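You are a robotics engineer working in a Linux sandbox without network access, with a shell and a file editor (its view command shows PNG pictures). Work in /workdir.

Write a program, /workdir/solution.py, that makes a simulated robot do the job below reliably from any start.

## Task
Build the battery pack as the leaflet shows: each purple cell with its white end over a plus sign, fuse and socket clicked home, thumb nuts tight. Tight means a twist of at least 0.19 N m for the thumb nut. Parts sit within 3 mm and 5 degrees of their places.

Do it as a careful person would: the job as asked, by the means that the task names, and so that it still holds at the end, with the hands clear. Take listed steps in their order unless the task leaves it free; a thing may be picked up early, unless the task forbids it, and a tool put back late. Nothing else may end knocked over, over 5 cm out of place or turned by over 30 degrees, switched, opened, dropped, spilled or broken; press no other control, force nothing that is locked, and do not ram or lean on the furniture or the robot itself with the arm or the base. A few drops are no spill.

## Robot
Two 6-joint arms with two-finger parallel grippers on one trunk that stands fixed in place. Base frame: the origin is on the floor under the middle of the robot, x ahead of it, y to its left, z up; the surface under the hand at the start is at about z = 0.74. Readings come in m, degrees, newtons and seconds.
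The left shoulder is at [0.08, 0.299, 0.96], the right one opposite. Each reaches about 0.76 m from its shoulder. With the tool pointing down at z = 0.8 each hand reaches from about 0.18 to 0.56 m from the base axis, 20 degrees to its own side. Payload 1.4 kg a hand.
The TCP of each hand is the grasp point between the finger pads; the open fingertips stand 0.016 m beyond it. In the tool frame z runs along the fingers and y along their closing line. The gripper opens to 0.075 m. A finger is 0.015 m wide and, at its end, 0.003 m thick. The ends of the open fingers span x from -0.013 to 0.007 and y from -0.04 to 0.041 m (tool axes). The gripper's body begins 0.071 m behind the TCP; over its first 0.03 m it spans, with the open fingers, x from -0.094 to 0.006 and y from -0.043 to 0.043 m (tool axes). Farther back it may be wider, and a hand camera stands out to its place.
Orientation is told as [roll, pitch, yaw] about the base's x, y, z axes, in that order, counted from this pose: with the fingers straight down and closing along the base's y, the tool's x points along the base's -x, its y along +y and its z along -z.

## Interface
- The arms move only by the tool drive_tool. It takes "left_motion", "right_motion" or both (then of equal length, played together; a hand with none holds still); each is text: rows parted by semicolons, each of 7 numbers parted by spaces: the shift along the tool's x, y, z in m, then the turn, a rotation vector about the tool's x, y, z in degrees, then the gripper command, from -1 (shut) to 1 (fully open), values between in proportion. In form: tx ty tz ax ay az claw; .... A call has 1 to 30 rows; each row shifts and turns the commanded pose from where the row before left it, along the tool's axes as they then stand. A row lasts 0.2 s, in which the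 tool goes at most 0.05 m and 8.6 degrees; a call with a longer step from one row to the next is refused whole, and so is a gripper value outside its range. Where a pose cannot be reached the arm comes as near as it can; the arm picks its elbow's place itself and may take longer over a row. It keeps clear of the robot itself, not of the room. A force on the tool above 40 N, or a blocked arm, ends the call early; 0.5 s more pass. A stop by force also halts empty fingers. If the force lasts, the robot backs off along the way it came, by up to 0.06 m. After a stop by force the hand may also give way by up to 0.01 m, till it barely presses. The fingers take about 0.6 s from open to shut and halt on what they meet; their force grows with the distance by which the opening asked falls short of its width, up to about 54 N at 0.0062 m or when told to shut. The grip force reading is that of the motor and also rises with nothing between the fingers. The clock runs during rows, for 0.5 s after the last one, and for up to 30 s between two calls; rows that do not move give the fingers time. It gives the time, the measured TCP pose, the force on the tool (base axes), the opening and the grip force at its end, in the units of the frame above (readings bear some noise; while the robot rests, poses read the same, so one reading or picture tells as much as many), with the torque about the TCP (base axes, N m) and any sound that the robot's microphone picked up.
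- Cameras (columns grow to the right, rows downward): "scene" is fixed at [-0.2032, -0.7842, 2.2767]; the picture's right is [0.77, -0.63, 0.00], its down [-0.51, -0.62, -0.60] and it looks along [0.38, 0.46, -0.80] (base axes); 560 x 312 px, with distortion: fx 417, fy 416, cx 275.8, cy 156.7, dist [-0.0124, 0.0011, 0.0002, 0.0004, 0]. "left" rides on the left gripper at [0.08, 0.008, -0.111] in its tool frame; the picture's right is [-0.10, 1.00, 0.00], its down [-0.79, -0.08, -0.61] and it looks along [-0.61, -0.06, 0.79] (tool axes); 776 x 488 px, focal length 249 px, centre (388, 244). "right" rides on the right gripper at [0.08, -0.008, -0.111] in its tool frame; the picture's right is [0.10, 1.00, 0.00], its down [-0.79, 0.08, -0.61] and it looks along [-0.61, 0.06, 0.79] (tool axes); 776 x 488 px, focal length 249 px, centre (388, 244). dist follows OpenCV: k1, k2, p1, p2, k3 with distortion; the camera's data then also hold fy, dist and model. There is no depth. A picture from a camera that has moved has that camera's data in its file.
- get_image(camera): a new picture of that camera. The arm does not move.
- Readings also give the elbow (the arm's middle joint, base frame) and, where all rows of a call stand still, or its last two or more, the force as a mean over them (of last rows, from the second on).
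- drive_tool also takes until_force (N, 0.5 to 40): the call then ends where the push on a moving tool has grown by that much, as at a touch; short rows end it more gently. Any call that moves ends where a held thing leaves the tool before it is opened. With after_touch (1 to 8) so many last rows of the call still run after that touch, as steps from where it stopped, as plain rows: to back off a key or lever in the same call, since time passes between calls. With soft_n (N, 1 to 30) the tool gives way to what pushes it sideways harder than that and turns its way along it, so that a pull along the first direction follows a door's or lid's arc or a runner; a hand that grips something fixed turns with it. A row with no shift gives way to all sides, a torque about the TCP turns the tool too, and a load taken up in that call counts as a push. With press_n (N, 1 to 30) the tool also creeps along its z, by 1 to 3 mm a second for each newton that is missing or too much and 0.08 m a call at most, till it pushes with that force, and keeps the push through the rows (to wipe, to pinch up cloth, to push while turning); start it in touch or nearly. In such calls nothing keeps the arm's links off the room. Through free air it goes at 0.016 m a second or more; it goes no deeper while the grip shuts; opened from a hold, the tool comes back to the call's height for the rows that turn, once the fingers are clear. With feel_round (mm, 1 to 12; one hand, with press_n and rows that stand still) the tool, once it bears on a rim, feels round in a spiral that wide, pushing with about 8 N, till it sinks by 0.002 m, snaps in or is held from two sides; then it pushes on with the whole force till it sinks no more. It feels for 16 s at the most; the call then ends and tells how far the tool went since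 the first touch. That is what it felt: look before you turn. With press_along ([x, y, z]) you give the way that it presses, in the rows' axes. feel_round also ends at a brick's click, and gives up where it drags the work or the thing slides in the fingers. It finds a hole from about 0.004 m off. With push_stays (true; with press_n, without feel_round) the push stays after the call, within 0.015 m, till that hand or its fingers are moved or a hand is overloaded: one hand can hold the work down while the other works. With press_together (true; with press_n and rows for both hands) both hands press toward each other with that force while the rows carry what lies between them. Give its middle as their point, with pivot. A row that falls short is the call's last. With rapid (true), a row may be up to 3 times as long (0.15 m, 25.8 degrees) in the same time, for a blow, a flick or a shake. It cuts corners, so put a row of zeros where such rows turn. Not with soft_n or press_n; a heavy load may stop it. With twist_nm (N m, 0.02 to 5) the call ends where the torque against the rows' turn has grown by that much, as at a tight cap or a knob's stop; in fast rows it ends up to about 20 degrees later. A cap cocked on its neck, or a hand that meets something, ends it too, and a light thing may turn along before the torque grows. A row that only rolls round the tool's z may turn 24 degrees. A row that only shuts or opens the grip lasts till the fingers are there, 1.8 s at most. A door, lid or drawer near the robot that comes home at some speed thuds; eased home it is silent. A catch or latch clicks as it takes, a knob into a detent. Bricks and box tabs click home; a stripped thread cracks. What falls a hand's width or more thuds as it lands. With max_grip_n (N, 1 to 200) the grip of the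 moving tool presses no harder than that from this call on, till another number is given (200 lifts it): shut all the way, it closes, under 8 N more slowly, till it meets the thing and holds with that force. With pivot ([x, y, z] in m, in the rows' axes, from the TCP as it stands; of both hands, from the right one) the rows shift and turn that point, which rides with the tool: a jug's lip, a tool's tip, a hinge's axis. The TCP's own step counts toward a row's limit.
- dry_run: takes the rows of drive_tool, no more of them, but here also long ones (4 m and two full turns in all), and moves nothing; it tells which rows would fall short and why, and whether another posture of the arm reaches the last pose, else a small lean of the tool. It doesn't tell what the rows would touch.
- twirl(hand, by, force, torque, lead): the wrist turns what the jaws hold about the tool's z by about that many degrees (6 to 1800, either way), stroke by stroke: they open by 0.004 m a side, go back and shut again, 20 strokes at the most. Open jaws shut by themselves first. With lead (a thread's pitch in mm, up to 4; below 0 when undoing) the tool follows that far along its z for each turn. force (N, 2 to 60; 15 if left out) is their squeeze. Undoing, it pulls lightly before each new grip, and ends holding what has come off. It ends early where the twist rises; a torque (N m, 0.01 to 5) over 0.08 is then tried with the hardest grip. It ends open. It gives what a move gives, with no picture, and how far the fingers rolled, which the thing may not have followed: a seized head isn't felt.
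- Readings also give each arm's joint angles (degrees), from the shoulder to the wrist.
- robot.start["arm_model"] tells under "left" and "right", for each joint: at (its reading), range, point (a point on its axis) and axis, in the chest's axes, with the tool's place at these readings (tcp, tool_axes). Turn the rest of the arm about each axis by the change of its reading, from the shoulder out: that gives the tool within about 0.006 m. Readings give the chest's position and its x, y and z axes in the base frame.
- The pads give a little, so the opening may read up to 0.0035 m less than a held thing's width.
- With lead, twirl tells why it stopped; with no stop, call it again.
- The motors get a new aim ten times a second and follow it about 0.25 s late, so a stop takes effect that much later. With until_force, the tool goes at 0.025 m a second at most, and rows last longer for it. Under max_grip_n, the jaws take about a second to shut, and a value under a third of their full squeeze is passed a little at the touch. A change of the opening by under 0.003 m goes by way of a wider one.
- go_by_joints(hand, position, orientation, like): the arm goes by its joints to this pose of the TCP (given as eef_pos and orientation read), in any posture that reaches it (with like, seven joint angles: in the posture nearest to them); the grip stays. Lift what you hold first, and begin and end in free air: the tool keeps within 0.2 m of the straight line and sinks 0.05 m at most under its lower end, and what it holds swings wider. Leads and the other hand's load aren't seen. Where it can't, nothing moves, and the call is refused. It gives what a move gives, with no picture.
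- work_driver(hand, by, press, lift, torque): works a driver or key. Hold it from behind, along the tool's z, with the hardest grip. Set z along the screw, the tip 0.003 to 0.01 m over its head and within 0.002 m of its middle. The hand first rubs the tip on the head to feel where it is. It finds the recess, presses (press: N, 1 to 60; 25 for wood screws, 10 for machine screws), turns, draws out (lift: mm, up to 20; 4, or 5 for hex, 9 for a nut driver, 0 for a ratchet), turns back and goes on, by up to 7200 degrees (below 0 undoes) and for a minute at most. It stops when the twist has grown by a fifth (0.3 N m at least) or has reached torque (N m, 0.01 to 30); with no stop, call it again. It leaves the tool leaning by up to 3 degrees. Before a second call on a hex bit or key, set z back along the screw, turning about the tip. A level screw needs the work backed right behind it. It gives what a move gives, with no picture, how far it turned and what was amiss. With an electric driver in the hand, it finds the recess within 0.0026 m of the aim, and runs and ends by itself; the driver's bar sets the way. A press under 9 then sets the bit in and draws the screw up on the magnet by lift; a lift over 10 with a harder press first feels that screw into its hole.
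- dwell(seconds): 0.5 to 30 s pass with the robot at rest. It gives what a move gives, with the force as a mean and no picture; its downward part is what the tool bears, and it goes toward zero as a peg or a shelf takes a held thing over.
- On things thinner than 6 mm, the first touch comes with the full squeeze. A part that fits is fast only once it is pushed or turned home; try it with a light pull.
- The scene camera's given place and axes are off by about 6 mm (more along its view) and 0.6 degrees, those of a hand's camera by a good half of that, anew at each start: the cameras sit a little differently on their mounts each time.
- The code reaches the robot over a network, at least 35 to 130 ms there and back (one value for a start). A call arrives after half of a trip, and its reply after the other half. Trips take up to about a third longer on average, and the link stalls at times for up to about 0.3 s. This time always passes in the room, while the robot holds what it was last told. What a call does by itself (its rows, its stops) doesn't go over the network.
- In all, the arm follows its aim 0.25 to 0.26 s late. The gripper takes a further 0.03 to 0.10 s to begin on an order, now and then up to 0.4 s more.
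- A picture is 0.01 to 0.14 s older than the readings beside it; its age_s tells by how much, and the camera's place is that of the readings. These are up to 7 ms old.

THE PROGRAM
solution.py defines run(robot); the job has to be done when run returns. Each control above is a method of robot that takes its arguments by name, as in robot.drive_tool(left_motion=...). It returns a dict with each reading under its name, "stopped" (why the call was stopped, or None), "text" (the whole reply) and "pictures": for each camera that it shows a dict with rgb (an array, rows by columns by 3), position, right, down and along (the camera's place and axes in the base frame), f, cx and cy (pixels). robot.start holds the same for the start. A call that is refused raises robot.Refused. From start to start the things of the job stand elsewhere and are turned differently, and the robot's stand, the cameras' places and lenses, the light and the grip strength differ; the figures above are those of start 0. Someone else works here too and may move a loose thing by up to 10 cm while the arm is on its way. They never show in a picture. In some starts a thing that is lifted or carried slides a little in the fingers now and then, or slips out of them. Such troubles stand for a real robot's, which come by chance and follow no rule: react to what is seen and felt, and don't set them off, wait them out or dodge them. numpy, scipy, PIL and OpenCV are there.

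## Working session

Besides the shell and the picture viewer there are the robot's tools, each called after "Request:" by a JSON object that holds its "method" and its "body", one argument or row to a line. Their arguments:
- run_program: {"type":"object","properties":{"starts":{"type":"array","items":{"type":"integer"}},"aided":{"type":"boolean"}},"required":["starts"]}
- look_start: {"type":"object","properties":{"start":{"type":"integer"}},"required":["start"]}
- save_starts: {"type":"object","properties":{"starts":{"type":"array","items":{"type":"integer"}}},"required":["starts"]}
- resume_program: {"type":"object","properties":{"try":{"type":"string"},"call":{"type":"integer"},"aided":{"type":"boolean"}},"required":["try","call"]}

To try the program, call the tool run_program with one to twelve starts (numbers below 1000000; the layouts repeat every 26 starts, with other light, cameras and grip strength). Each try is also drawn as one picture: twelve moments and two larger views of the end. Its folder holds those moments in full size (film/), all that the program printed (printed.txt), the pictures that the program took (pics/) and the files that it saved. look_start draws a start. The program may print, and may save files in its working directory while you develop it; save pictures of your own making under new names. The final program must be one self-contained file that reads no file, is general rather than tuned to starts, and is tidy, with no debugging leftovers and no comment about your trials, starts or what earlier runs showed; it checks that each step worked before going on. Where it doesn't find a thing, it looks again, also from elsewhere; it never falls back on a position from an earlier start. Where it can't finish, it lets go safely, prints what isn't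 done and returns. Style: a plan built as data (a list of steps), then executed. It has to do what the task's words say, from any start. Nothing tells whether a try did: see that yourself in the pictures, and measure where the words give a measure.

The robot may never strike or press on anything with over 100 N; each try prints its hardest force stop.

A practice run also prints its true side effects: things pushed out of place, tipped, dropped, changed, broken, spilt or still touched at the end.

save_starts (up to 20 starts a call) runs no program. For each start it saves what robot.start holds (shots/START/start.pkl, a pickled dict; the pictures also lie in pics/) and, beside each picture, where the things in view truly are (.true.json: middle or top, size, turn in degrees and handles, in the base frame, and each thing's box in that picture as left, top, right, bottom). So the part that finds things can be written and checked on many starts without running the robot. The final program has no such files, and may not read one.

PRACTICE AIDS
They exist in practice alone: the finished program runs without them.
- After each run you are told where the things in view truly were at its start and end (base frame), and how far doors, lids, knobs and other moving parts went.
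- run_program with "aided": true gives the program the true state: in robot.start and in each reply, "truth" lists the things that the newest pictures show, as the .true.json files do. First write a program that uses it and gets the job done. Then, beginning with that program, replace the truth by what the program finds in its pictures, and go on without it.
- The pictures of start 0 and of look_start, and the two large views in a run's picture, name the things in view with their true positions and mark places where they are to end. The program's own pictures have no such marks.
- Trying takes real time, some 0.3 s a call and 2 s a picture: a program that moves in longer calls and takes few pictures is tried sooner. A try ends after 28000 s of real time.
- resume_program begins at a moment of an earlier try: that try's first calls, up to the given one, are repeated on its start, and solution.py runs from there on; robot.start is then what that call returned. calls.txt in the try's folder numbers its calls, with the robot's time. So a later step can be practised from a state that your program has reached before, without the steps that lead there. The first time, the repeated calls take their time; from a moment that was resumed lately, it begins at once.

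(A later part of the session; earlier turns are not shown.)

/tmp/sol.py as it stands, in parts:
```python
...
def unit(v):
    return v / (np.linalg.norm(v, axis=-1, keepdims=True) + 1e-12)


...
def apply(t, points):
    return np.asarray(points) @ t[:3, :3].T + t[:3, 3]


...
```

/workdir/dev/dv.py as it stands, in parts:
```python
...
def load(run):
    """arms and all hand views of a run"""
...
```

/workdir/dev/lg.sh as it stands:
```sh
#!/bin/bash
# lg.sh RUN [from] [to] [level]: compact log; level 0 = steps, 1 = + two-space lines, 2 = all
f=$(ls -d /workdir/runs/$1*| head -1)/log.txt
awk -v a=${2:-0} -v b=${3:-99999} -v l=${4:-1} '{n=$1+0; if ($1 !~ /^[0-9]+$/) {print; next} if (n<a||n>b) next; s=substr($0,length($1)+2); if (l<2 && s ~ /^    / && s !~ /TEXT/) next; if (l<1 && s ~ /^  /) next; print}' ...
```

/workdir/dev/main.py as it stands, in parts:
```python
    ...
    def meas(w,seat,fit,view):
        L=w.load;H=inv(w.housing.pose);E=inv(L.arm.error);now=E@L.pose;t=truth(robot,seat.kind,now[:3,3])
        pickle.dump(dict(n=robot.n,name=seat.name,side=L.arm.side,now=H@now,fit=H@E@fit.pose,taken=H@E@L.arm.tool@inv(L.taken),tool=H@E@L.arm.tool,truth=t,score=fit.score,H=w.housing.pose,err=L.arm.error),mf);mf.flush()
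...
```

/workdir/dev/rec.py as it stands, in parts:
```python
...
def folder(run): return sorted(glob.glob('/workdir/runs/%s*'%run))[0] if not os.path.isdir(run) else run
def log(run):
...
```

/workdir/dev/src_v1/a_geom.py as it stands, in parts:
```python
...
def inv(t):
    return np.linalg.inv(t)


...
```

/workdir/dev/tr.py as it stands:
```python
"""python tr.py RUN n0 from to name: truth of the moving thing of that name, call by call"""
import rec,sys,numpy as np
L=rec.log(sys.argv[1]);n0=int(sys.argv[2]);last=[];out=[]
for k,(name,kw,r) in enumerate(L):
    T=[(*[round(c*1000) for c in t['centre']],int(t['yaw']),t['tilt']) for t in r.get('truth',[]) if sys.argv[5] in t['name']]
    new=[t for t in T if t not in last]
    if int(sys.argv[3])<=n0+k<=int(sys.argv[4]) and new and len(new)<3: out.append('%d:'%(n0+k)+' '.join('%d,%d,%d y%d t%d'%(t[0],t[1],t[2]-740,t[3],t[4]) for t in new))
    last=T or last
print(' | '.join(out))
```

```bash
cd /workdir/dev; for s in 3 5 6 7 8 9; do echo "--- $s"; W=130 ./lg.sh 030_start$s 88 9999 0; done
```

```text
--- 3
123 truth (([468., 9., 36]), 90.0, 0) seat [462.1 12.3 35.4]
123 ===== fuse t 406 cpu 91
166 TROUBLE the fuse does not sit in its place
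186 truth (([445., -107., 27]), 90.0, 2) seat [440.8 -104.5 27 ]
186 ===== socket t 547 cpu 114
218 truth (([436., -136., 26]), -90.0, 0) seat [432.4 -133.9 25.5]
218 ===== board t 597 cpu 119
316 truth (([485., -126., 32]), -90.0, 0) seat [481.1 -124.2 31.5]
316 ===== lid t 748 cpu 143
352 truth (([469., -31., 51]), -90.0, 0) seat [462.4 -29.9 51 ]
352 ===== thumb nut 1 t 822 cpu 151
406 TROUBLE the thumb nut 1 does not sit in its place
479 TROUBLE the thumb nut 1 does not go in
539 TROUBLE the thumb nut 1 does not sit in its place
539 STUCK the thumb nut 1 could not be put in
539 truth (([495., 109., 55]), 28.0, 180) seat [488.6 114.4 61.3]
540 ===== end t 1310 cpu 214
540 mem 363
--- 5
113 truth (([418., 59., 36]), -90.0, 0) seat [411.8 61.7 35.4]
113 ===== fuse t 356 cpu 80
161 truth (([396., -57., 27]), 90.0, 0) seat [390.6 -55.1 27 ]
161 ===== socket t 504 cpu 126
190 truth (([387., -86., 26]), -90.0, 0) seat [382.2 -84.5 25.5]
190 ===== board t 550 cpu 131
264 TROUBLE the board is not to be found
318 TROUBLE the board is not to be found
374 TROUBLE the board is not to be found
374 STUCK the board could not be put in
374 truth None seat [431 -74.8 31.5]
374 ===== lid t 754 cpu 156
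398 truth (([418., 18., 51]), -90.0, 0) seat [412.2 19.5 51 ]
398 ===== thumb nut 1 t 792 cpu 163
503 truth (([445., 160., 55]), 171.0, 0) seat [438.2 163.8 61.3]
504 ===== end t 1066 cpu 172
504 mem 343
--- 6
96 H [467.8 70 2 ] 0.34 [(17, 1.25, 0.78), (20, 1.4, 0.64)]
96 found 24 hou0.00 mat0.71 tra0.45 lid0.70 bar0.40 cel0.81 fus0.81 nut0.81 nut0.79 cel0.74 cel0.74 cel0.73 cel0.70 nut0.69 red0.6
96 marks [[0.8199999928474426, 0.9399999976158142, 0.0, 0.0, 0.949999988079071, 0.9399999976158142, 0.05999999865889549, 0.0199999
96 plus [1 1 -1 -1 1 1 -1 -1]
96 ===== bar t 332 cpu 102
169 TROUBLE the bar can't be reached
175 TROUBLE the bar can't be reached
181 TROUBLE the bar can't be reached
181 STUCK the bar could not be put in
181 truth (([320., -202., 7]), 90.0, 0) seat [467.6 112.2 35.4]
181 ===== fuse t 490 cpu 133
216 TROUBLE the fuse does not sit in its place
305 truth (([446., -7., 27]), 90.0, 0) seat [446.1 -4.5 27 ]
305 ===== socket t 736 cpu 192
384 TROUBLE the socket does not sit in its place
421 TROUBLE the socket can't be reached
428 TROUBLE no grasp takes the socket to its place
428 STUCK the socket could not be put in
428 truth (([436., -36., 26]), -90.0, 180) seat [437.6 -33.9 25.5]
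428 ===== board t 960 cpu 240
457 truth (([486., -27., 32]), -89.0, 0) seat [486.4 -24.3 31.5]
457 ===== lid t 1029 cpu 249
487 truth (([467., 68., 51]), -90.0, 0) seat [467.8 70 51 ]
487 ===== thumb nut 1 t 1089 cpu 261
516 TROUBLE the thumb nut 1 does not sit in its place
627 truth (([546., -300., 13]), -165.0, 0) seat [494.2 214.3 61.3]
628 ===== end t 1438 cpu 280
628 mem 400
--- 7
112 truth (([468., -91., 36]), -90.0, 0) seat [461.4 -98.4 35.4]
112 ===== fuse t 329 cpu 75
163 truth (([446., -207., 27]), 90.0, 0) seat [437.1 -214.6 27 ]
163 ===== socket t 430 cpu 97
190 TROUBLE the socket is not where it was
256 truth (([436., -236., 26]), -90.0, 0) seat [428 -243.8 25.5]
256 ===== board t 603 cpu 135
292 truth (([485., -226., 32]), -90.0, 0) seat [477 -235.4 31.5]
292 ===== lid t 657 cpu 142
346 truth (([468., -132., 51]), -90.0, 0) seat [460.6 -140.6 51 ]
346 ===== thumb nut 1 t 752 cpu 153
452 truth (([440., -316., 8]), 19.0, 4) seat [490.4 3 61.3]
453 ===== end t 1101 cpu 164
453 mem 404
--- 8
120 truth (([468., -142., 36]), -90.0, 0) seat [470.2 -145.3 35.4]
120 ===== fuse t 389 cpu 91
171 truth (([446., -257., 27]), 90.0, 0) seat [447.1 -261.8 27 ]
171 ===== socket t 537 cpu 137
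247 truth (([438., -286., 26]), -90.0, 0) seat [438.3 -291 25.5]
247 ===== board t 683 cpu 168
280 truth (([487., -277., 32]), -90.0, 0) seat [487.1 -282.1 31.5]
280 ===== lid t 759 cpu 176
331 TROUBLE the lid does not go in
344 TROUBLE the lid is not where it was
374 truth (([468., -184., 51]), -90.0, 0) seat [469.8 -187.5 51 ]
374 ===== thumb nut 1 t 1023 cpu 194
513 truth (([440., -607., 11]), 38.0, 44) seat [498.2 -43.6 61.3]
514 ===== end t 1386 cpu 209
514 mem 370
--- 9
137 truth (([518., -41., 36]), -90.0, 0) seat [512.4 -53.8 35.4]
137 ===== fuse t 386 cpu 82
152 TROUBLE the fingers did not get hold of the fuse
199 truth (([496., -157., 27]), 90.0, 0) seat [486.6 -169.7 27 ]
199 ===== socket t 547 cpu 128
229 truth (([486., -186., 26]), -90.0, 0) seat [477.1 -198.8 25.5]
229 ===== board t 596 cpu 134
265 truth (([536., -177., 32]), -90.0, 0) seat [526.2 -191 31.5]
265 ===== lid t 665 cpu 142
293 truth (([518., -84., 51]), -90.0, 0) seat [511.1 -96 51 ]
293 ===== thumb nut 1 t 714 cpu 151
407 truth (([438., -252., 7]), -70.0, 0) seat [542.7 47.2 61.3]
408 ===== end t 1103 cpu 164
408 mem 329
```

```bash
cd /workdir/dev; W=170 ./lg.sh 030_start6 96 430 1 | grep -v -E "marks|plan first" | cut -c1-150
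```

```text
96 H [467.8 70 2 ] 0.34 [(17, 1.25, 0.78), (20, 1.4, 0.64)]
96 found 24 hou0.00 mat0.71 tra0.45 lid0.70 bar0.40 cel0.81 fus0.81 nut0.81 nut0.79 cel0.74 cel0.74 cel0.73 cel0.70 nut0.69 red0.69 cel0.69 nut0.68 ce
96 plus [1 1 -1 -1 1 1 -1 -1]
96 ===== bar t 332 cpu 102
103 match bar 0.40 -> [0.48, 0.49, 0.31, 0.48, 0.3, 0.34, 0.39] [1.6 2.2 0.8 -1.4 -1.1 -0.2]
113 match bar 0.49 -> [0.29, 0.32, 0.37, 0.05, 0.22, 0.15, 0.08] [4.2 -13.2 -5.6 1.7 4.7 0.3]
162 match bar 0.37 -> [0.31, 0.42, 0.18, 0.31, 0.28, 0.19, 0.46] [288.7 -449.9 4.9 1.7 -2.6 0.9]
169 match bar 0.46 -> [0.09, 0.48, 0.37, 0.39, 0.4, 0.38, 0.57] [18.6 -39.8 -4.6 -18.6 -1.6 177.8]
169 TROUBLE the bar can't be reached
175 match bar 0.57 -> [0.19, 0.43, 0.49, 0.68] [-1.6 3.3 8 37.9 12.3 -169.2]
175 TROUBLE the bar can't be reached
181 match bar 0.68 -> [0.48, 0.59] [34 26.3 -7.3 -65.8 -13.9 161.6]
181 TROUBLE the bar can't be reached
181 STUCK the bar could not be put in
181 truth (([320., -202., 7]), 90.0, 0) seat [467.6 112.2 35.4]
181 ===== fuse t 490 cpu 133
187 match fuse 0.81 -> [0.79] [1.6 1.1 -2.4 0 0 -0.4]
187 move fuse [496 -238 13] right w 26.20 open 40.20 skew 0 cost 0.64 joints [28 48 91 35 36 -102] direct
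198 line-up 1.22 1.94 release [0 0 4 0 0 0] 34.20
201 line-up 0.89 0.89 release [0 0 4 0 0 0] 34.20
204 TEXT None | ['the right tool went since the first touch: [0.0017, 0.0, -0.0029]']
205 inserted -3.42 4.00 [5 1.5 -8.3 5.3 -1.9 2.5]
208 seat 0.00 0.03 miss 0.00 0.05 [0 0 0 0 0 -0]
216 seat 0.17 0.21 miss 2.65 1.60 [-0.1 1 1.2 5.6 0.2 1.1]
216 match fuse 0.17 -> [0.25, 0.35, 0.43, 0.0, 0.2, 0.29, 0.35] [-10.4 21.8 -7.4 -6.7 -124.6 127.9]
216 seat 0.43 miss 39.13 30.12 [-5.4 23.3 -11.7 82.6 -5.1 2.8]
216 TROUBLE the fuse does not sit in its place
222 match fuse 0.43 -> [0.36, 0.22, 0.18, 0.0, 0.22, 0.15, 0.2] [-5.4 -8.6 7.1 -17.9 -12.2 89.7]
232 match fuse 0.36 -> [0.38, 0.38, 0.33, 0.0, 0.3, 0.37, 0.27] [5.9 -10.1 19.4 6.8 5.5 3.2]
279 match fuse 0.38 -> [0.51, 0.47, 0.48, 0.41, 0.36, 0.37, 0.0] [9.1 -8.8 14.9 6.8 5.5 3 ]
285 match fuse 0.51 -> [0.5, 0.47, 0.43, 0.28, 0.0, 0.56, 0.59] [-0.2 -5.2 -7.3 -68 -1.7 -0.6]
285 move fuse [450 5 23] left w 26.20 open 31.20 skew 0.00 cost 1.33 joints [-41 66 32 78 3 49] direct
298 line-up 0.97 2.20 release [0 0 4 0 0 -0] 34.20
301 TEXT stop r3l: it sank and bears again, or is held from two sides| ['the left tool went since the first touch: [0.0004, 0.0004, -0.0063]', 'heard:
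302 inserted -1.85 4.00 [1.1 1.1 -6.1 -1.3 0.8 0.1]
305 seat 0.65 0.61 miss 1.03 0.62 [0.1 0.3 -0.3 -2.4 0.8 -0.1]
305 truth (([446., -7., 27]), 90.0, 0) seat [446.1 -4.5 27 ]
305 ===== socket t 736 cpu 192
317 match socket 0.39 -> [0.71] [-8.9 4.2 2.4 -69.8 73.6 117.7]
323 match socket 0.71 -> [0.77] [-1 -0.1 0.9 -0.3 -0.3 -0.4]
323 relay 80.87 then left inf
323 move socket [636 -357 16] right w 16.00 open 30.00 skew -12 cost 4.11 joints [5 67 44 46 49 62] [485 -415 11]
335 TEXT None | ['the right forearm leant on something, up to 16 N']
336 TEXT None | ['the right forearm leant on something, up to 16 N']
337 TEXT None | ['the right forearm leant on something, up to 13 N']
337 relay 7.18 then right 0.37
337 move socket [485 -415 11] right w 16.00 open 30.00 skew 0 cost 1.45 joints [-1 57 62 73 45 106] [320 -340 16]
352 move socket [320 -340 16] right w 22.20 open 36.20 skew 0 cost 0.00 joints [-3 24 114 42 1 -35] direct
363 line-up 2.19 0.73 release [0 0 0 0 0 -0] 30.20
368 line-up 1.37 2.20 release [0 0 0 0 0 -0] 30.20
372 TEXT None | ['the right tool went since the first touch: [-0.0001, -0.0004, 0.0003]']
373 inserted 2.00 0.00 [-1.4 -0.4 1.5 1.8 1 0 ]
376 seat 0.68 0.69 miss 17.31 33.90 [0.3 -0.1 -1.5 -3.5 175.8 1.1]
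384 seat 0.39 0.54 miss 24.92 35.76 [-1.6 -2.2 3.1 176.5 2 5.3]
384 match socket 0.39 -> [0.36, 0.29, 0.35, 0.04, 0.08, 0.02, 0.1] [-0.6 -4.1 0.2 175 2.4 1.9]
384 seat 0.36 miss 1.63 2.00 [-1.4 -0.4 1.5 1.8 1 0 ]
384 TROUBLE the socket does not sit in its place
394 match socket 0.36 -> [0.49, 0.49, 0.06, 0.13] [0 -0.2 1.5 -2.9 170.5 2.1]
400 match socket 0.49 -> [0.64, 0.62, 0.28, 0.62, 0.03, 0.27, 0.34] [1.7 0.2 -3.9 -0.2 5.5 -0.9]
400 relay 5.08 then right 0.76
400 move lid [345 75 19] right w 16.50 open 30.50 skew 0.00 cost 0.02 joints [55 60 46 73 1 -42] [260 -295 18]
406 match lid 0.70 -> [0.65] [-1.9 -0.1 1 0.2 0.4 0.5]
406 relay 3.75 then left 0.12
406 move lid [343 75 19] left w 16.50 open 30.50 skew 0.00 cost 0.00 joints [-44 40 84 55 1 41] [285 85 18]
421 TROUBLE the socket can't be reached
428 match socket 0.64 -> [0.59, 0.6, 0.57, 0.06, 0.13, 0.18, 0.26] [-1.8 1.4 1.3 1.3 0.8 0.1]
428 TROUBLE no grasp takes the socket to its place
428 STUCK the socket could not be put in
428 truth (([436., -36., 26]), -90.0, 180) seat [437.6 -33.9 25.5]
428 ===== board t 960 cpu 240
```

```bash
cd /workdir/dev; cat sh.py; ls /workdir/runs/030_start6/dbg | awk -F_ '{print $1}' | uniq | tr '\n' ' '; python - <<'EOF'
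import glob,cv2,numpy as np
import hfit
d='/workdir/runs/030_start6/dbg/'
F=[f for n in (103,187,191,198,201,205,208,216) for f in sorted(glob.glob(d+'%04d_*'%n))]
ims=[cv2.resize(cv2.imread(f),(300,300),interpolation=cv2.INTER_AREA) for f in F]
while len(ims)%5: ims.append(ims[0]*0)
cv2.imwrite('/workdir/v/a.png',np.vstack([np.hstack(ims[i:i+5]) for i in range(0,len(ims),5)]))
EOF
cat > sh.py <<'EOF'
"""python sh.py RUN cols size n|a-b ...: sheet of the debug tiles of these calls"""
import sys,glob,cv2,numpy as np
from rec import folder
cols,size=int(sys.argv[2]),int(sys.argv[3]);F=[]
for a in sys.argv[4:]:
    run=sys.argv[1]
    if ':' in a: run,a=a.split(':');run=sys.argv[1].split('_')[0]+'_start'+run
    lo,hi=(a.split('-')*2)[:2] if '-' in a else (a,a)
    F+=[f for f in sorted(glob.glob(folder(run)+'/dbg/*.jpg')) if int(lo)<=int(f.split('/')[-1][:4])<=int(hi)]
ims=[cv2.resize(cv2.imread(f),(size,size),interpolation=cv2.INTER_AREA) for f in F]
while len(ims)%cols: ims.append(ims[0]*0)
cv2.imwrite('/workdir/v/a.png',np.vstack([np.hstack(ims[i:i+cols]) for i in range(0,len(ims),cols)]))
EOF
```

```text
"""python sh.py RUN first last [cols] [size]: contact sheet of the overlays between two call numbers"""
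import sys,glob,os,cv2,numpy as np
from rec import folder
from hfit import sheet
F=[f for f in sorted(glob.glob(folder(sys.argv[1])+'/dbg/*.jpg')) if int(sys.argv[2])<=int(os.path.basename(f)[:4])<=int(sys.argv[3])]
c=int(sys.argv[4]) if len(sys.argv)>4 else 4;s=int(sys.argv[5]) if len(sys.argv)>5 else 360
sheet([cv2.resize(cv2.imread(f)[...,::-1],(s,s),interpolation=cv2.INTER_AREA) for f in F],c);print(len(F))
0103 0113 0162 0169 0175 0181 0187 0190 0198 0201 0205 0208 0216 0222 0232 0279 0285 0288 0298 0302 0305 0317 0323 0326 0334 0340 0349 0355 0363 0368 0373 0376 0384 0394 0400 0406 0410 0418 0428 0434 0437 0445 0450 0454 0457 0463 0471 0474 0478 0481 0487 0490 0498 0501 0505 0508 0516 0519 0529 0532 0536 0539 0627 
```

View /workdir/v/a.png

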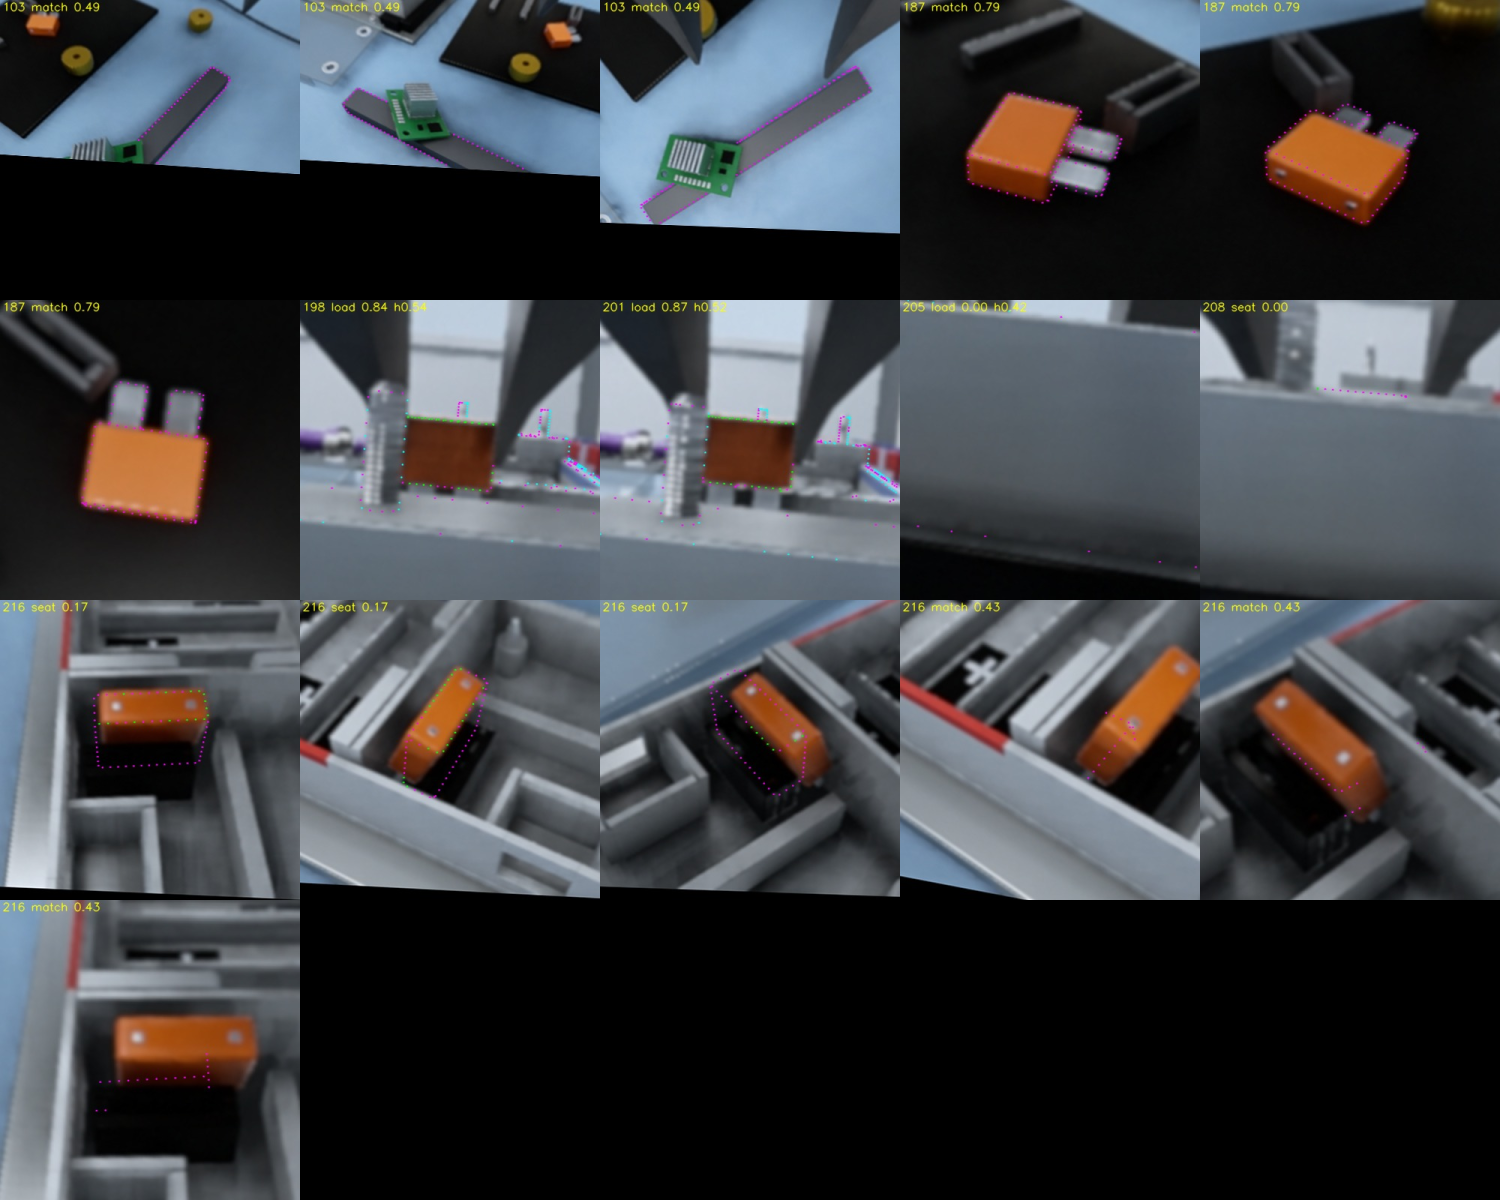

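```bash
cd /workdir/dev; cat > me2.py <<'EOF'
"""python me2.py RUN names: each in-hand measure: error of now / fit / taken against truth; frame offset from the seated parts"""
from wrap import *
from l_job import *
import rec,re
for d in sorted(glob.glob('/workdir/runs/%s*'%sys.argv[1])):
    if not os.path.exists(d+'/meas.pkl'): continue
    O=[[float(x) for x in re.findall(r'-?\d+\.?\d*',l.split('truth')[1])] for l in open(d+'/log.txt') if ' truth (' in l]
    O=np.array([np.array(o[:3])-o[-3:] for o in O]);O=O[np.abs(O).max(1)<18];off=np.median(O,0)*[1,1,0] if len(O) else np.zeros(3)
    f=open(d+'/meas.pkl','rb');print(d[-11:],'offset',off)
    try:
      while 1:
        m=pickle.load(f)
        if m['truth'] is None or not any(k in m['name'] for k in sys.argv[2:]): continue
        t=apply(inv(m['H']),m['truth'][0]-off);T=m['tool'];cam=apply(T,(80,0,-111));el=np.degrees(np.arcsin(unit(cam-m['now'][:3,3])[2]))
        print('  ',m['n'],m['name'][:7],m['side'][0],'el %d'%el,'sc %.2f'%m['score'],'now',m['now'][:3,3]-t,'fit',m['fit'][:3,3]-t,'taken',m['taken'][:3,3]-t,'z',t[2].round(1),'tilt',m['truth'][2])
    except EOFError: pass
EOF
python me2.py 030 fuse socket; for s in 3 5 7 8 9; do echo "-- $s"; ./lg.sh 030_start$s 0 9999 2 | awk '/=====/{p=($3=="fuse"||$3=="socket")} p' | grep -E "TEXT|felt|pressed|seat |TROUB" | cut -c1-210; done
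```

```text
/030_start3 offset [ 5.  -2.3  0. ]
   144 fuse r el 7 sc 0.90 now [ 0.5 -4.5 -0.9] fit [ 0.6 -8.2 -0.7] taken [ 0.5 -4.5 -0.9] z 40.0 tilt 1
   149 fuse r el -1 sc 0.50 now [ 1.1 -3.1  0.1] fit [ 0.9 -4.3  0.3] taken [ 1.1 -3.1  0.1] z 42.0 tilt 9
   152 fuse r el 6 sc 0.79 now [ 0.7 -2.6 -0.2] fit [ 0.8 -1.6 -0.4] taken [ 0.6 -2.9 -0.4] z 41.0 tilt 0
   156 fuse r el 3 sc 0.00 now [-2.1 -3.2 -3.2] fit [-2.6 -5.1 -3. ] taken [-2.2 -3.4 -3.5] z 23.0 tilt 6
   179 fuse r el 65 sc 0.75 now [-1.  -0.   2.3] fit [1.2 0.6 1. ] taken [0.2 0.1 2.7] z 38.0 tilt 4
   183 fuse r el 67 sc 0.76 now [-1.1 -0.6  1.8] fit [ 0.4 -1.   2.6] taken [ 0.6 -0.5  2.3] z 25.0 tilt 3
   204 socket r el 58 sc 0.62 now [ 0.1 -1.3  1. ] fit [ 1.5 -1.9 -0.2] taken [-0.2 -1.2  1.1] z 50.0 tilt 0
   207 socket r el 57 sc 0.62 now [ 0.6 -0.6  1. ] fit [0.6 0.6 0.5] taken [ 0.3 -0.4  1.1] z 50.0 tilt 0
   210 socket r el 58 sc 0.63 now [-0.4 -0.9  0.1] fit [-0.1  0.3 -0.8] taken [-0.7 -0.8  0.3] z 50.0 tilt 0
   215 socket r el 58 sc 0.70 now [ 0.2 -0.6 -0. ] fit [ 0.2 -0.3  0.6] taken [ 0.1 -0.6  0. ] z 24.0 tilt 1
/030_start5 offset [ 5.8 -1.9  0. ]
   144 fuse r el 0 sc 0.54 now [ 0.3 -0.4 -0. ] fit [ 0.3 -2.   0.2] taken [ 0.3 -0.4 -0. ] z 39.0 tilt 0
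   149 fuse r el 6 sc 0.87 now [ 0.5 -0.8 -0.2] fit [ 0.7 -2.7 -0.1] taken [ 0.5 -0.8 -0.2] z 41.0 tilt 5
   154 fuse r el 5 sc 0.63 now [ 0.2 -1.1 -0.2] fit [-0.7 -2.2 -0.4] taken [ 0.1 -1.1 -0.2] z 41.0 tilt 4
   158 fuse r el -1 sc 0.00 now [-0.   0.7 -1.3] fit [-1.1 -0.4 -1.3] taken [-0.1  0.7 -1.3] z 25.0 tilt 2
   179 socket r el 58 sc 0.65 now [ 1.  -1.7  1.5] fit [ 1.2 -1.7  0.4] taken [ 1.7 -1.6  2. ] z 51.0 tilt 0
   182 socket r el 58 sc 0.69 now [ 0.4 -1.  -0. ] fit [ 1.1 -0.9 -1.4] taken [ 1.  -0.9  0.5] z 49.0 tilt 0
   187 socket r el 58 sc 0.71 now [ 0.2 -0.8 -0.1] fit [ 0.4 -1.5  0.8] taken [ 1.1 -0.8  0.3] z 24.0 tilt 1
/030_start6 offset [-0.6 -2.3  0. ]
   198 fuse r el 6 sc 0.84 now [-0.8 -4.6  0.1] fit [-1.6  1.  -1.6] taken [-0.8 -5.1  0.1] z 39.0 tilt 0
   201 fuse r el 5 sc 0.87 now [ 0.1 -4.2  0.8] fit [-0.3  2.3 -0.3] taken [ 0.  -5.   0.6] z 41.0 tilt 0
   205 fuse r el 0 sc 0.00 now [ 1.4 -7.3 -2.3] fit [ 1.2 -8.8 -2.6] taken [ 1.3 -8.  -2.5] z 23.0 tilt 7
   298 fuse l el 35 sc 0.76 now [ 0.4  1.  -0.9] fit [ 1.   0.8 -0.8] taken [ 0.5  1.4 -1.3] z 44.0 tilt 1
   302 fuse l el 34 sc 0.41 now [ 0.6  1.3 -2.1] fit [ 2.6  3.  -1.3] taken [ 0.6  1.1 -2. ] z 25.0 tilt 1
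   363 socket r el 58 sc 0.28 now [-0.9  0.5 -0.1] fit [ 1.8  1.6 -2.4] taken [-0.9  0.5 -0.1] z 50.0 tilt 180
   368 socket r el 58 sc 0.27 now [-0.6  0.6  0.7] fit [ 2.5  0.8 -0.4] taken [-0.6  0.6  0.7] z 52.0 tilt 180
   373 socket r el 59 sc 0.28 now [-1.3  0.4  0. ] fit [-3.6  2.9  3.6] taken [-1.3  0.4  0. ] z 25.0 tilt 178
/030_start7 offset [8.  7.8 0. ]
   144 fuse r el 6 sc 0.84 now [-1.  -0.3 -0.2] fit [-0.3 -1.9 -0.1] taken [-1.2 -0.3  1.9] z 40.0 tilt 1
   149 fuse r el 6 sc 0.77 now [ 0.1 -0.8  0.2] fit [ 0.5 -0.8  0.3] taken [-0.1 -0.8  2.1] z 41.0 tilt 1
   153 fuse r el 0 sc 0.00 now [-0.3  0.3 -0.5] fit [ 0.  -0.7 -0.1] taken [-0.4  0.1  1.4] z 25.0 tilt 6
   245 socket r el 53 sc 0.67 now [ 0.1 -0.9 -0.9] fit [ 0.6 -2.3 -1.7] taken [-0.3 -0.9 -0.9] z 52.0 tilt 0
   248 socket r el 53 sc 0.65 now [-0.1 -1.2 -0.8] fit [ 0.9 -2.1 -2. ] taken [-0.6 -1.1 -0.7] z 52.0 tilt 0
   253 socket r el 53 sc 0.69 now [-0.2 -0.1 -1.3] fit [-1.2 -0.4  0.5] taken [-0.3 -0.1 -1.4] z 24.0 tilt 0
/030_start8 offset [-1.1  4.8  0. ]
   154 fuse r el 6 sc 0.88 now [-0.3 -0.2  0.4] fit [ 1.4 -1.4 -0.5] taken [-0.3 -0.2  0.4] z 41.0 tilt 0
   157 fuse r el 6 sc 0.65 now [-1.  -0.2  0.1] fit [ 1.  -2.6 -0.6] taken [-1.  -0.2  0.2] z 43.0 tilt 1
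   161 fuse r el 2 sc 0.00 now [-0.7  0.5 -0.3] fit [ 1.2 -2.4 -0.5] taken [-0.7  0.5 -0.3] z 25.0 tilt 4
   204 socket r el 11 sc 0.72 now [ 1.6 -0.6  0.3] fit [ 2.1 -2.7  1.1] taken [ 0.8 -0.6 -1.7] z 51.0 tilt 0
   209 socket r el 10 sc 0.74 now [ 1.3 -0.7  0.5] fit [ 0.8 -1.3  1.5] taken [ 0.8 -0.7 -1.4] z 49.0 tilt 1
   214 socket r el 10 sc 0.71 now [ 1.4 -1.  -0.2] fit [ 1.8 -2.9  0.5] taken [ 0.7 -1.1 -2.1] z 51.0 tilt 1
   219 socket r el 10 sc 0.72 now [ 1.7 -0.3  0.6] fit [ 2.4 -2.3  1.3] taken [ 1.  -0.2 -1.3] z 50.0 tilt 1
   223 socket r el 3 sc 0.78 now [ 2.7 -0.6  0.6] fit [ 5.8 -2.3  2.9] taken [ 1.8 -0.5 -1.9] z 40.0 tilt 4
   228 socket r el 9 sc 0.73 now [ 2.5 -0.7  1. ] fit [ 1.7 -0.4  1.5] taken [ 2.  -0.7 -1.1] z 51.0 tilt 2
   231 socket r el 9 sc 0.75 now [ 2.4 -0.8  0.2] fit [ 1.7 -1.1  1.2] taken [ 1.9 -0.8 -2. ] z 50.0 tilt 2
   236 socket r el 5 sc 0.65 now [ 3.4 -1.1 -0.5] fit [ 5.4 -2.7  1. ] taken [ 3.3 -1.1 -2.7] z 24.0 tilt 1
/030_start9 offset [ 8.9 12.8  0. ]
   186 fuse r el 5 sc 0.82 now [ 0.3 -1.1 -0.3] fit [-0.  -1.2 -0.2] taken [ 0.3 -1.1 -0.3] z 40.0 tilt 1
   189 fuse r el 0 sc 0.00 now [-0.5  0.6 -1.7] fit [-0.9  0.1 -1.4] taken [-0.5  0.6 -1.7] z 25.0 tilt 5
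   216 socket r el 58 sc 0.71 now [-0.8 -0.7  0.8] fit [ 0.9 -2.   0.1] taken [ 0.6 -0.7  1.6] z 50.0 tilt 0
   221 socket r el 58 sc 0.69 now [-0.4 -0.4  0.8] fit [ 0.6 -1.5  0.1] taken [ 1.1 -0.3  1.5] z 49.0 tilt 0
   226 socket r el 59 sc 0.71 now [-1.  -0.2 -0.1] fit [-0.9 -1.2  1. ] taken [ 0.8 -0.3  0.4] z 24.0 tilt 1
-- 3
155 TEXT None | ['the right tool went since the first touch: [0.0001, 0.0035, -0.0027]']
155 felt 0 [0.2 -7.8 14.9]
159 seat 0.00 0.23 miss 0.44 1.83 [0 0 -1.4 -0.1 1.7 0 ]
166 seat 0.33 0.37 miss 2.33 2.12 [0.8 1.4 -1.9 2.6 0 0.4]
166 seat 0.58 miss 14.63 5.33 [0.9 8.8 -2.5 22.3 0.8 0.6]
166 TROUBLE the fuse does not sit in its place
182 TEXT stop r3r: it sank and bears again, or is held from two sides| ['the right tool went since the first touch: [0.0004, -0.0004, -0.0044]', 'heard: snap', 'stopped in row 3 (right hand)
182 felt 1 [5.5 1.1 8.3]
186 seat 0.76 0.89 miss 1.36 0.71 [-0.8 -0.3 0.2 -0.2 -2 0.3]
186 truth (([445., -107., 27]), 90.0, 2) seat [440.8 -104.5 27 ]
214 TEXT stop r3r: it sank and bears again, or is held from two sides| ['the right tool went since the first touch: [-0.0003, -0.0002, -0.0044]', 'heard: snap', 'stopped in row 3 (right hand
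214 felt 1 [1.6 1.1 7.5]
218 seat 0.66 0.75 miss 0.77 0.10 [0.1 -0.7 0.1 0 0 0.6]
218 truth (([436., -136., 26]), -90.0, 0) seat [432.4 -133.9 25.5]
-- 5
157 TEXT stop r3r: it sank and bears again, or is held from two sides| ['the right tool went since the first touch: [0.0002, -0.003, -0.0074]', 'heard: snap', 'stopped in row 3 (right hand):
157 felt 1 [-2.1 -3.7 5 ]
161 seat 0.61 0.94 miss 1.15 1.08 [0.5 0 -0.6 -3.6 -0.7 0 ]
161 truth (([396., -57., 27]), 90.0, 0) seat [390.6 -55.1 27 ]
186 TEXT stop r3r: it sank and bears again, or is held from two sides| ['the right tool went since the first touch: [-0.0002, -0.0001, -0.0045]', 'heard: snap', 'stopped in row 3 (right hand
186 felt 1 [1.1 -0.1 7.8]
190 seat 0.73 0.79 miss 0.53 0.33 [0.2 -0.3 0.3 0 0 0.6]
190 truth (([387., -86., 26]), -90.0, 0) seat [382.2 -84.5 25.5]
-- 7
152 TEXT stop r3r: it sank and bears again, or is held from two sides| ['the right tool went since the first touch: [0.0007, -0.0024, -0.0075]', 'heard: snap', 'stopped in row 3 (right hand)
152 felt 1 [2.3 -4.6 5.3]
156 seat 0.38 0.78 miss 1.68 1.15 [0.8 -0.1 -0.3 -1.8 -3.1 0.1]
163 seat 0.61 0.60 miss 0.67 0.80 [0.1 0 -0.6 -2.2 0 0.3]
163 truth (([446., -207., 27]), 90.0, 0) seat [437.1 -214.6 27 ]
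190 TROUBLE the socket is not where it was
252 TEXT stop r3r: it sank and bears again, or is held from two sides| ['the right tool went since the first touch: [0.0002, 0.0, -0.0049]', 'heard: snap', 'stopped in row 3 (right hand): it
252 felt 1 [-0.9 0.3 8.7]
256 seat 0.68 0.66 miss 0.23 0.33 [-0.2 0 -0.3 0 0 0.3]
256 truth (([436., -236., 26]), -90.0, 0) seat [428 -243.8 25.5]
-- 8
160 TEXT stop r3r: it sank and bears again, or is held from two sides| ['the right tool went since the first touch: [-0.0001, -0.0017, -0.0069]', 'heard: snap', 'stopped in row 3 (right hand
160 felt 1 [0.6 -5.2 5.2]
164 seat 0.14 0.70 miss 0.75 0.48 [0.3 0 -0.3 2.4 0.1 0.2]
171 seat 0.49 0.56 miss 1.34 0.46 [-0.4 -0.6 0.3 -2.6 0 0.2]
171 seat 0.49 miss 1.77 0.43 [-0.6 -0.9 0.2 -2.6 0 0.2]
171 truth (([446., -257., 27]), 90.0, 0) seat [447.1 -261.8 27 ]
222 TEXT None | ['the right tool went since the first touch: [-0.0088, 0.0012, -0.0005]']
222 felt 0 [3.5 0.6 3.3]
235 TEXT stop r3r: the force on the tool passed its limit at 50 N (the readings are from after the stop)| ['the right tool went since the first touch: [0.0, 0.0002, -0.0064]', 'heard: snap',
235 felt 1 [-11.7 -0.5 10.6]
237 TEXT None | ['stops so far: 1, the hardest at 50 N']
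238 TEXT None | ['stops so far: 1, the hardest at 50 N']
239 seat 0.62 0.67 miss 17.48 32.26 [0.8 -0.2 0.1 0.1 176.6 0.2]
240 TEXT None | ['stops so far: 1, the hardest at 50 N']
241 TEXT None | ['stops so far: 1, the hardest at 50 N']
242 TEXT None | ['stops so far: 1, the hardest at 50 N']
244 TEXT None | ['stops so far: 1, the hardest at 50 N']
246 TEXT None | ['stops so far: 1, the hardest at 50 N']
247 seat 0.69 0.69 miss 16.29 32.45 [0.1 0.2 0.5 2.2 178.2 0.1]
247 seat 0.69 miss 0.38 0.44 [0.1 0.1 0.4 0 0 -0.9]
247 truth (([438., -286., 26]), -90.0, 0) seat [438.3 -291 25.5]
-- 9
152 TROUBLE the fingers did not get hold of the fuse
188 TEXT stop r3r: it sank and bears again, or is held from two sides| ['the right tool went since the first touch: [0.0001, -0.0028, -0.0072]', 'heard: snap', 'stopped in row 3 (right hand)
188 felt 1 [0.1 -5.4 6.5]
192 seat 0.52 0.79 miss 1.40 0.81 [0.8 -0.1 -0.3 -2.9 -1 0 ]
199 seat 0.60 0.74 miss 0.59 1.27 [0.4 -0.3 -1.1 0.5 -0.5 -0.1]
199 truth (([496., -157., 27]), 90.0, 0) seat [486.6 -169.7 27 ]
225 TEXT stop r3r: it sank and bears again, or is held from two sides| ['the right tool went since the first touch: [0.0002, -0.0001, -0.0046]', 'heard: snap', 'stopped in row 3 (right hand)
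225 felt 1 [1.1 0.2 8.4]
229 seat 0.78 0.83 miss 0.45 0.15 [0.1 -0.4 -0.2 0 0 0.3]
229 truth (([486., -186., 26]), -90.0, 0) seat [477.1 -198.8 25.5]
```

```bash
cd /workdir/dev; python sh.py 030_start6 6 250 317-376; python tr.py 030_start6 0 305 376 socket 2>&1 | awk 'NR==1||p!=$0' | cut -c1-100 | awk '{k=$0; sub(/^[0-9]+ /,"",k); if(k!=p) print; p=k}' | head -30;  W=150 ./lg.sh 030_start3 352 540 1 | grep -v -E "plan first"
```

```text
330:636,-362,16 y-68 t3 | 331:634,-363,48 y-68 t3 | 332:485,-416,54 y-103 t88 | 333:485,-415,39 y-96
352 seat 0.74 0.74 miss 1.39 1.12 [0.5 -0.3 1.1 0 0 -0.3]
352 truth (([469., -31., 51]), -90.0, 0) seat [462.4 -29.9 51 ]
352 ===== thumb nut 1 t 822 cpu 151
358 match nut 0.61 -> [0.65, 0.41, 0.34, 0.25, 0.33, 0.36, 0.28] [-2.1 -1.7 0.9 -0.2 1.9 -1.7]
358 move nut [539 -416 10] right w 25.50 open 39.50 skew 0.00 cost 0.02 joints [-13 66 37 69 0 -12] direct
371 line-up 4.73 2.18 release [0 0 0 0 0 0] 33.50
376 line-up 1.62 0.70 release [0 0 0 0 0 0] 33.50
379 line-up 0.88 0.82 release [0 0 0 0 0 0] 33.50
382 TEXT stop r3r: it sank and bears again, or is held from two sides| ['the right tool went since the first touch: [0.0017, 0.0045, -0.0048]', 'stopp
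383 inserted 4.61 0.00 [7.3 4.5 3.9 1.7 -2.7 -1.2]
388 line-up 3.20 0.91 release [0 0 0 0 0 0] 33.50
391 line-up 0.90 2.02 release [0 0 0 0 0 0] 33.50
394 TEXT stop r3r: it sank and bears again, or is held from two sides| ['the right tool went since the first touch: [-0.0002, 0.0059, -0.005]', 'stopp
395 inserted 3.85 0.00 [4.8 7.4 3.2 0.6 -2.9 -1.4]
398 seat 0.14 0.32 miss 1.24 2.17 [0 0.4 -0.8 6 0.5 0 ]
406 seat 0.04 0.06 miss 0.59 0.93 [0 -0.6 0.9 0 0 0 ]
406 match nut 0.04 -> [0.04] [0.1 0.4 1.6 -2.1 -1.8 -20.9]
406 seat 0.04 miss 9.14 3.85 [4.8 7.4 3.2 0.5 -2.9 0.1]
406 TROUBLE the thumb nut 1 does not sit in its place
416 match nut 0.04 -> [0.58, 0.6, 0.6, 0.42, 0.56, 0.6, 0.28] [151.1 135.5 -57.4 172.5 -27.9 19.4]
422 match nut 0.60 -> [0.52, 0.53, 0.53, 0.54, 0.19, 0.54, 0.13] [-2.9 0.4 -3.4 159 -73.2 22.6]
422 move nut [642 258 8] left w 25.50 open 39.50 skew 0.00 cost 0.43 joints [-6 68 35 49 -9 -31] direct
435 line-up 3.83 1.60 release [0 0 0 0 0 -0] 33.50
438 line-up 0.88 0.31 release [0 0 0 0 0 -0] 33.50
441 TEXT None | ['the left tool went since the first touch: [0.0001, -0.0006, -0.0002]']
442 inserted 10.53 0.00 [1.1 -1.2 9.4 -0.9 -5 0.4]
447 line-up 8.54 6.25 release [0 0 0 0 0 0] 33.50
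452 line-up 0.82 0.16 release [0 0 0 0 0 0] 33.50
455 TEXT None | ['the left tool went since the first touch: [0.0001, -0.0004, -0.0003]']
456 inserted 9.42 0.00 [0.7 -0.3 8.4 0.2 -4.9 0.1]
461 line-up 1.37 0.07 release [0 0 0 0 0 0] 33.50
466 line-up 3.37 3.17 release [0 0 0 0 0 0] 33.50
469 line-up 2.14 3.19 release [0 0 0 0 0 0] 33.50
474 line-up 1.99 1.62 release [0 0 0 0 0 0] 33.50
477 TEXT None | ['the left tool went since the first touch: [-0.0002, -0.0004, -0.0004]']
478 inserted 7.57 0.00 [0.4 -0.1 6.6 -0.5 -4.3 1.3]
479 TROUBLE the thumb nut 1 does not go in
487 move nut [370 125 8] left w 24.00 open 38.00 skew 0.00 cost 0.03 joints [-35 34 99 45 6 96] direct
500 line-up 4.55 2.51 release [0 0 0 0 0 0] 32.00
505 line-up 2.12 1.88 release [0 0 0 0 0 0] 32.00
510 line-up 0.68 0.97 release [0 0 0 0 0 0] 32.00
513 TEXT None | ['the left tool went since the first touch: [-0.0043, 0.0002, 0.0]']
514 inserted 10.09 0.00 [-5.7 0 9.8 -0.6 -1.3 0.4]
519 line-up 2.21 3.29 release [0 0 0 0 0 0] 32.00
524 line-up 0.99 0.39 release [0 0 0 0 0 0] 32.00
527 TEXT stop r3l: it sank and bears again, or is held from two sides| ['the left tool went since the first touch: [-0.0005, -0.0039, -0.0135]', 'stop
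528 inserted -3.02 0.00 [-2.5 -5.1 -3.3 1.2 -0.7 -0.6]
531 seat 0.78 0.69 miss 2.27 8.34 [0.7 -2.2 -8.3 0 0 0 ]
539 seat 0.36 0.27 miss 1.27 3.00 [-0.8 -1 -3 0 0 0 ]
539 match nut 0.36 -> [0.61, 0.64, 0.61, 0.55, 0.0, 0.43, 0.25] [0.9 2.6 -7.8 -1.5 -0.6 111.7]
539 seat 0.64 miss 3.03 11.08 [-1.6 -2.5 -11.1 0 0 0.1]
539 TROUBLE the thumb nut 1 does not sit in its place
539 STUCK the thumb nut 1 could not be put in
539 truth (([495., 109., 55]), 28.0, 180) seat [488.6 114.4 61.3]
540 ===== end t 1310 cpu 214
540 mem 363
```

```bash
cd /workdir/dev; cat tr.py; W=150 ./lg.sh 030_start6 487 540 1 | grep -v -E "plan first"
```

```text
"""python tr.py RUN n0 from to name: truth of the moving thing of that name, call by call"""
import rec,sys,numpy as np
L=rec.log(sys.argv[1]);n0=int(sys.argv[2]);last=[];out=[]
for k,(name,kw,r) in enumerate(L):
    T=[(*[round(c*1000) for c in t['centre']],int(t['yaw']),t['tilt']) for t in r.get('truth',[]) if sys.argv[5] in t['name']]
    new=[t for t in T if t not in last]
    if int(sys.argv[3])<=n0+k<=int(sys.argv[4]) and new and len(new)<3: out.append('%d:'%(n0+k)+' '.join('%d,%d,%d y%d t%d'%(t[0],t[1],t[2]-740,t[3],t[4]) for t in new))
    last=T or last
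print(' | '.join(out))
487 seat 0.80 0.67 miss 1.68 0.06 [-0.8 -0.1 0.1 0 0 0.3]
487 truth (([467., 68., 51]), -90.0, 0) seat [467.8 70 51 ]
487 ===== thumb nut 1 t 1089 cpu 261
487 move nut [423 -220 14] left w 25.50 open 39.50 skew 0.00 cost 0.79 joints [-53 70 35 35 12 14] direct
498 line-up 1.84 1.44 release [0 0 0 0 0 -0] 33.50
501 line-up 1.10 0.48 release [0 0 0 0 0 -0] 33.50
504 TEXT None | ['the left tool went since the first touch: [0.0017, -0.0038, -0.005]']
505 inserted 3.62 0.00 [7.5 -8.3 2.5 0.6 -4.9 -0.4]
508 seat 0.30 0.24 miss 1.20 0.57 [-0.2 -1.2 -0.6 0 0 0 ]
516 seat 0.16 0.11 miss 0.90 0.22 [0.1 -0.9 0.2 0 0 0 ]
516 match nut 0.16 -> [0.63, 0.71] [0.2 -0.3 -5.5 28.3 -10.9 126.8]
516 seat 0.71 miss 16.83 10.02 [7.7 -8.6 -3 21 20.5 0 ]
516 TROUBLE the thumb nut 1 does not sit in its place
516 move nut [502 206 58] left w 25.50 open 39.50 skew 0.00 cost 0.21 joints [-18 61 38 81 -12 6] direct
529 line-up 6.21 3.23 release [0 0 0 0 0 0] 33.50
532 line-up 0.83 1.53 release [0 0 0 0 0 0] 33.50
535 TEXT None | ['the left tool went since the first touch: [-0.0003, -0.0007, -0.0004]']
536 inserted -0.59 0.00 [0.4 -0.1 -0.8 0.4 -0.8 -1.6]
539 seat 0.82 0.78 miss 0.25 0.26 [-0.2 -0.1 0.3 0 0 0 ]
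```

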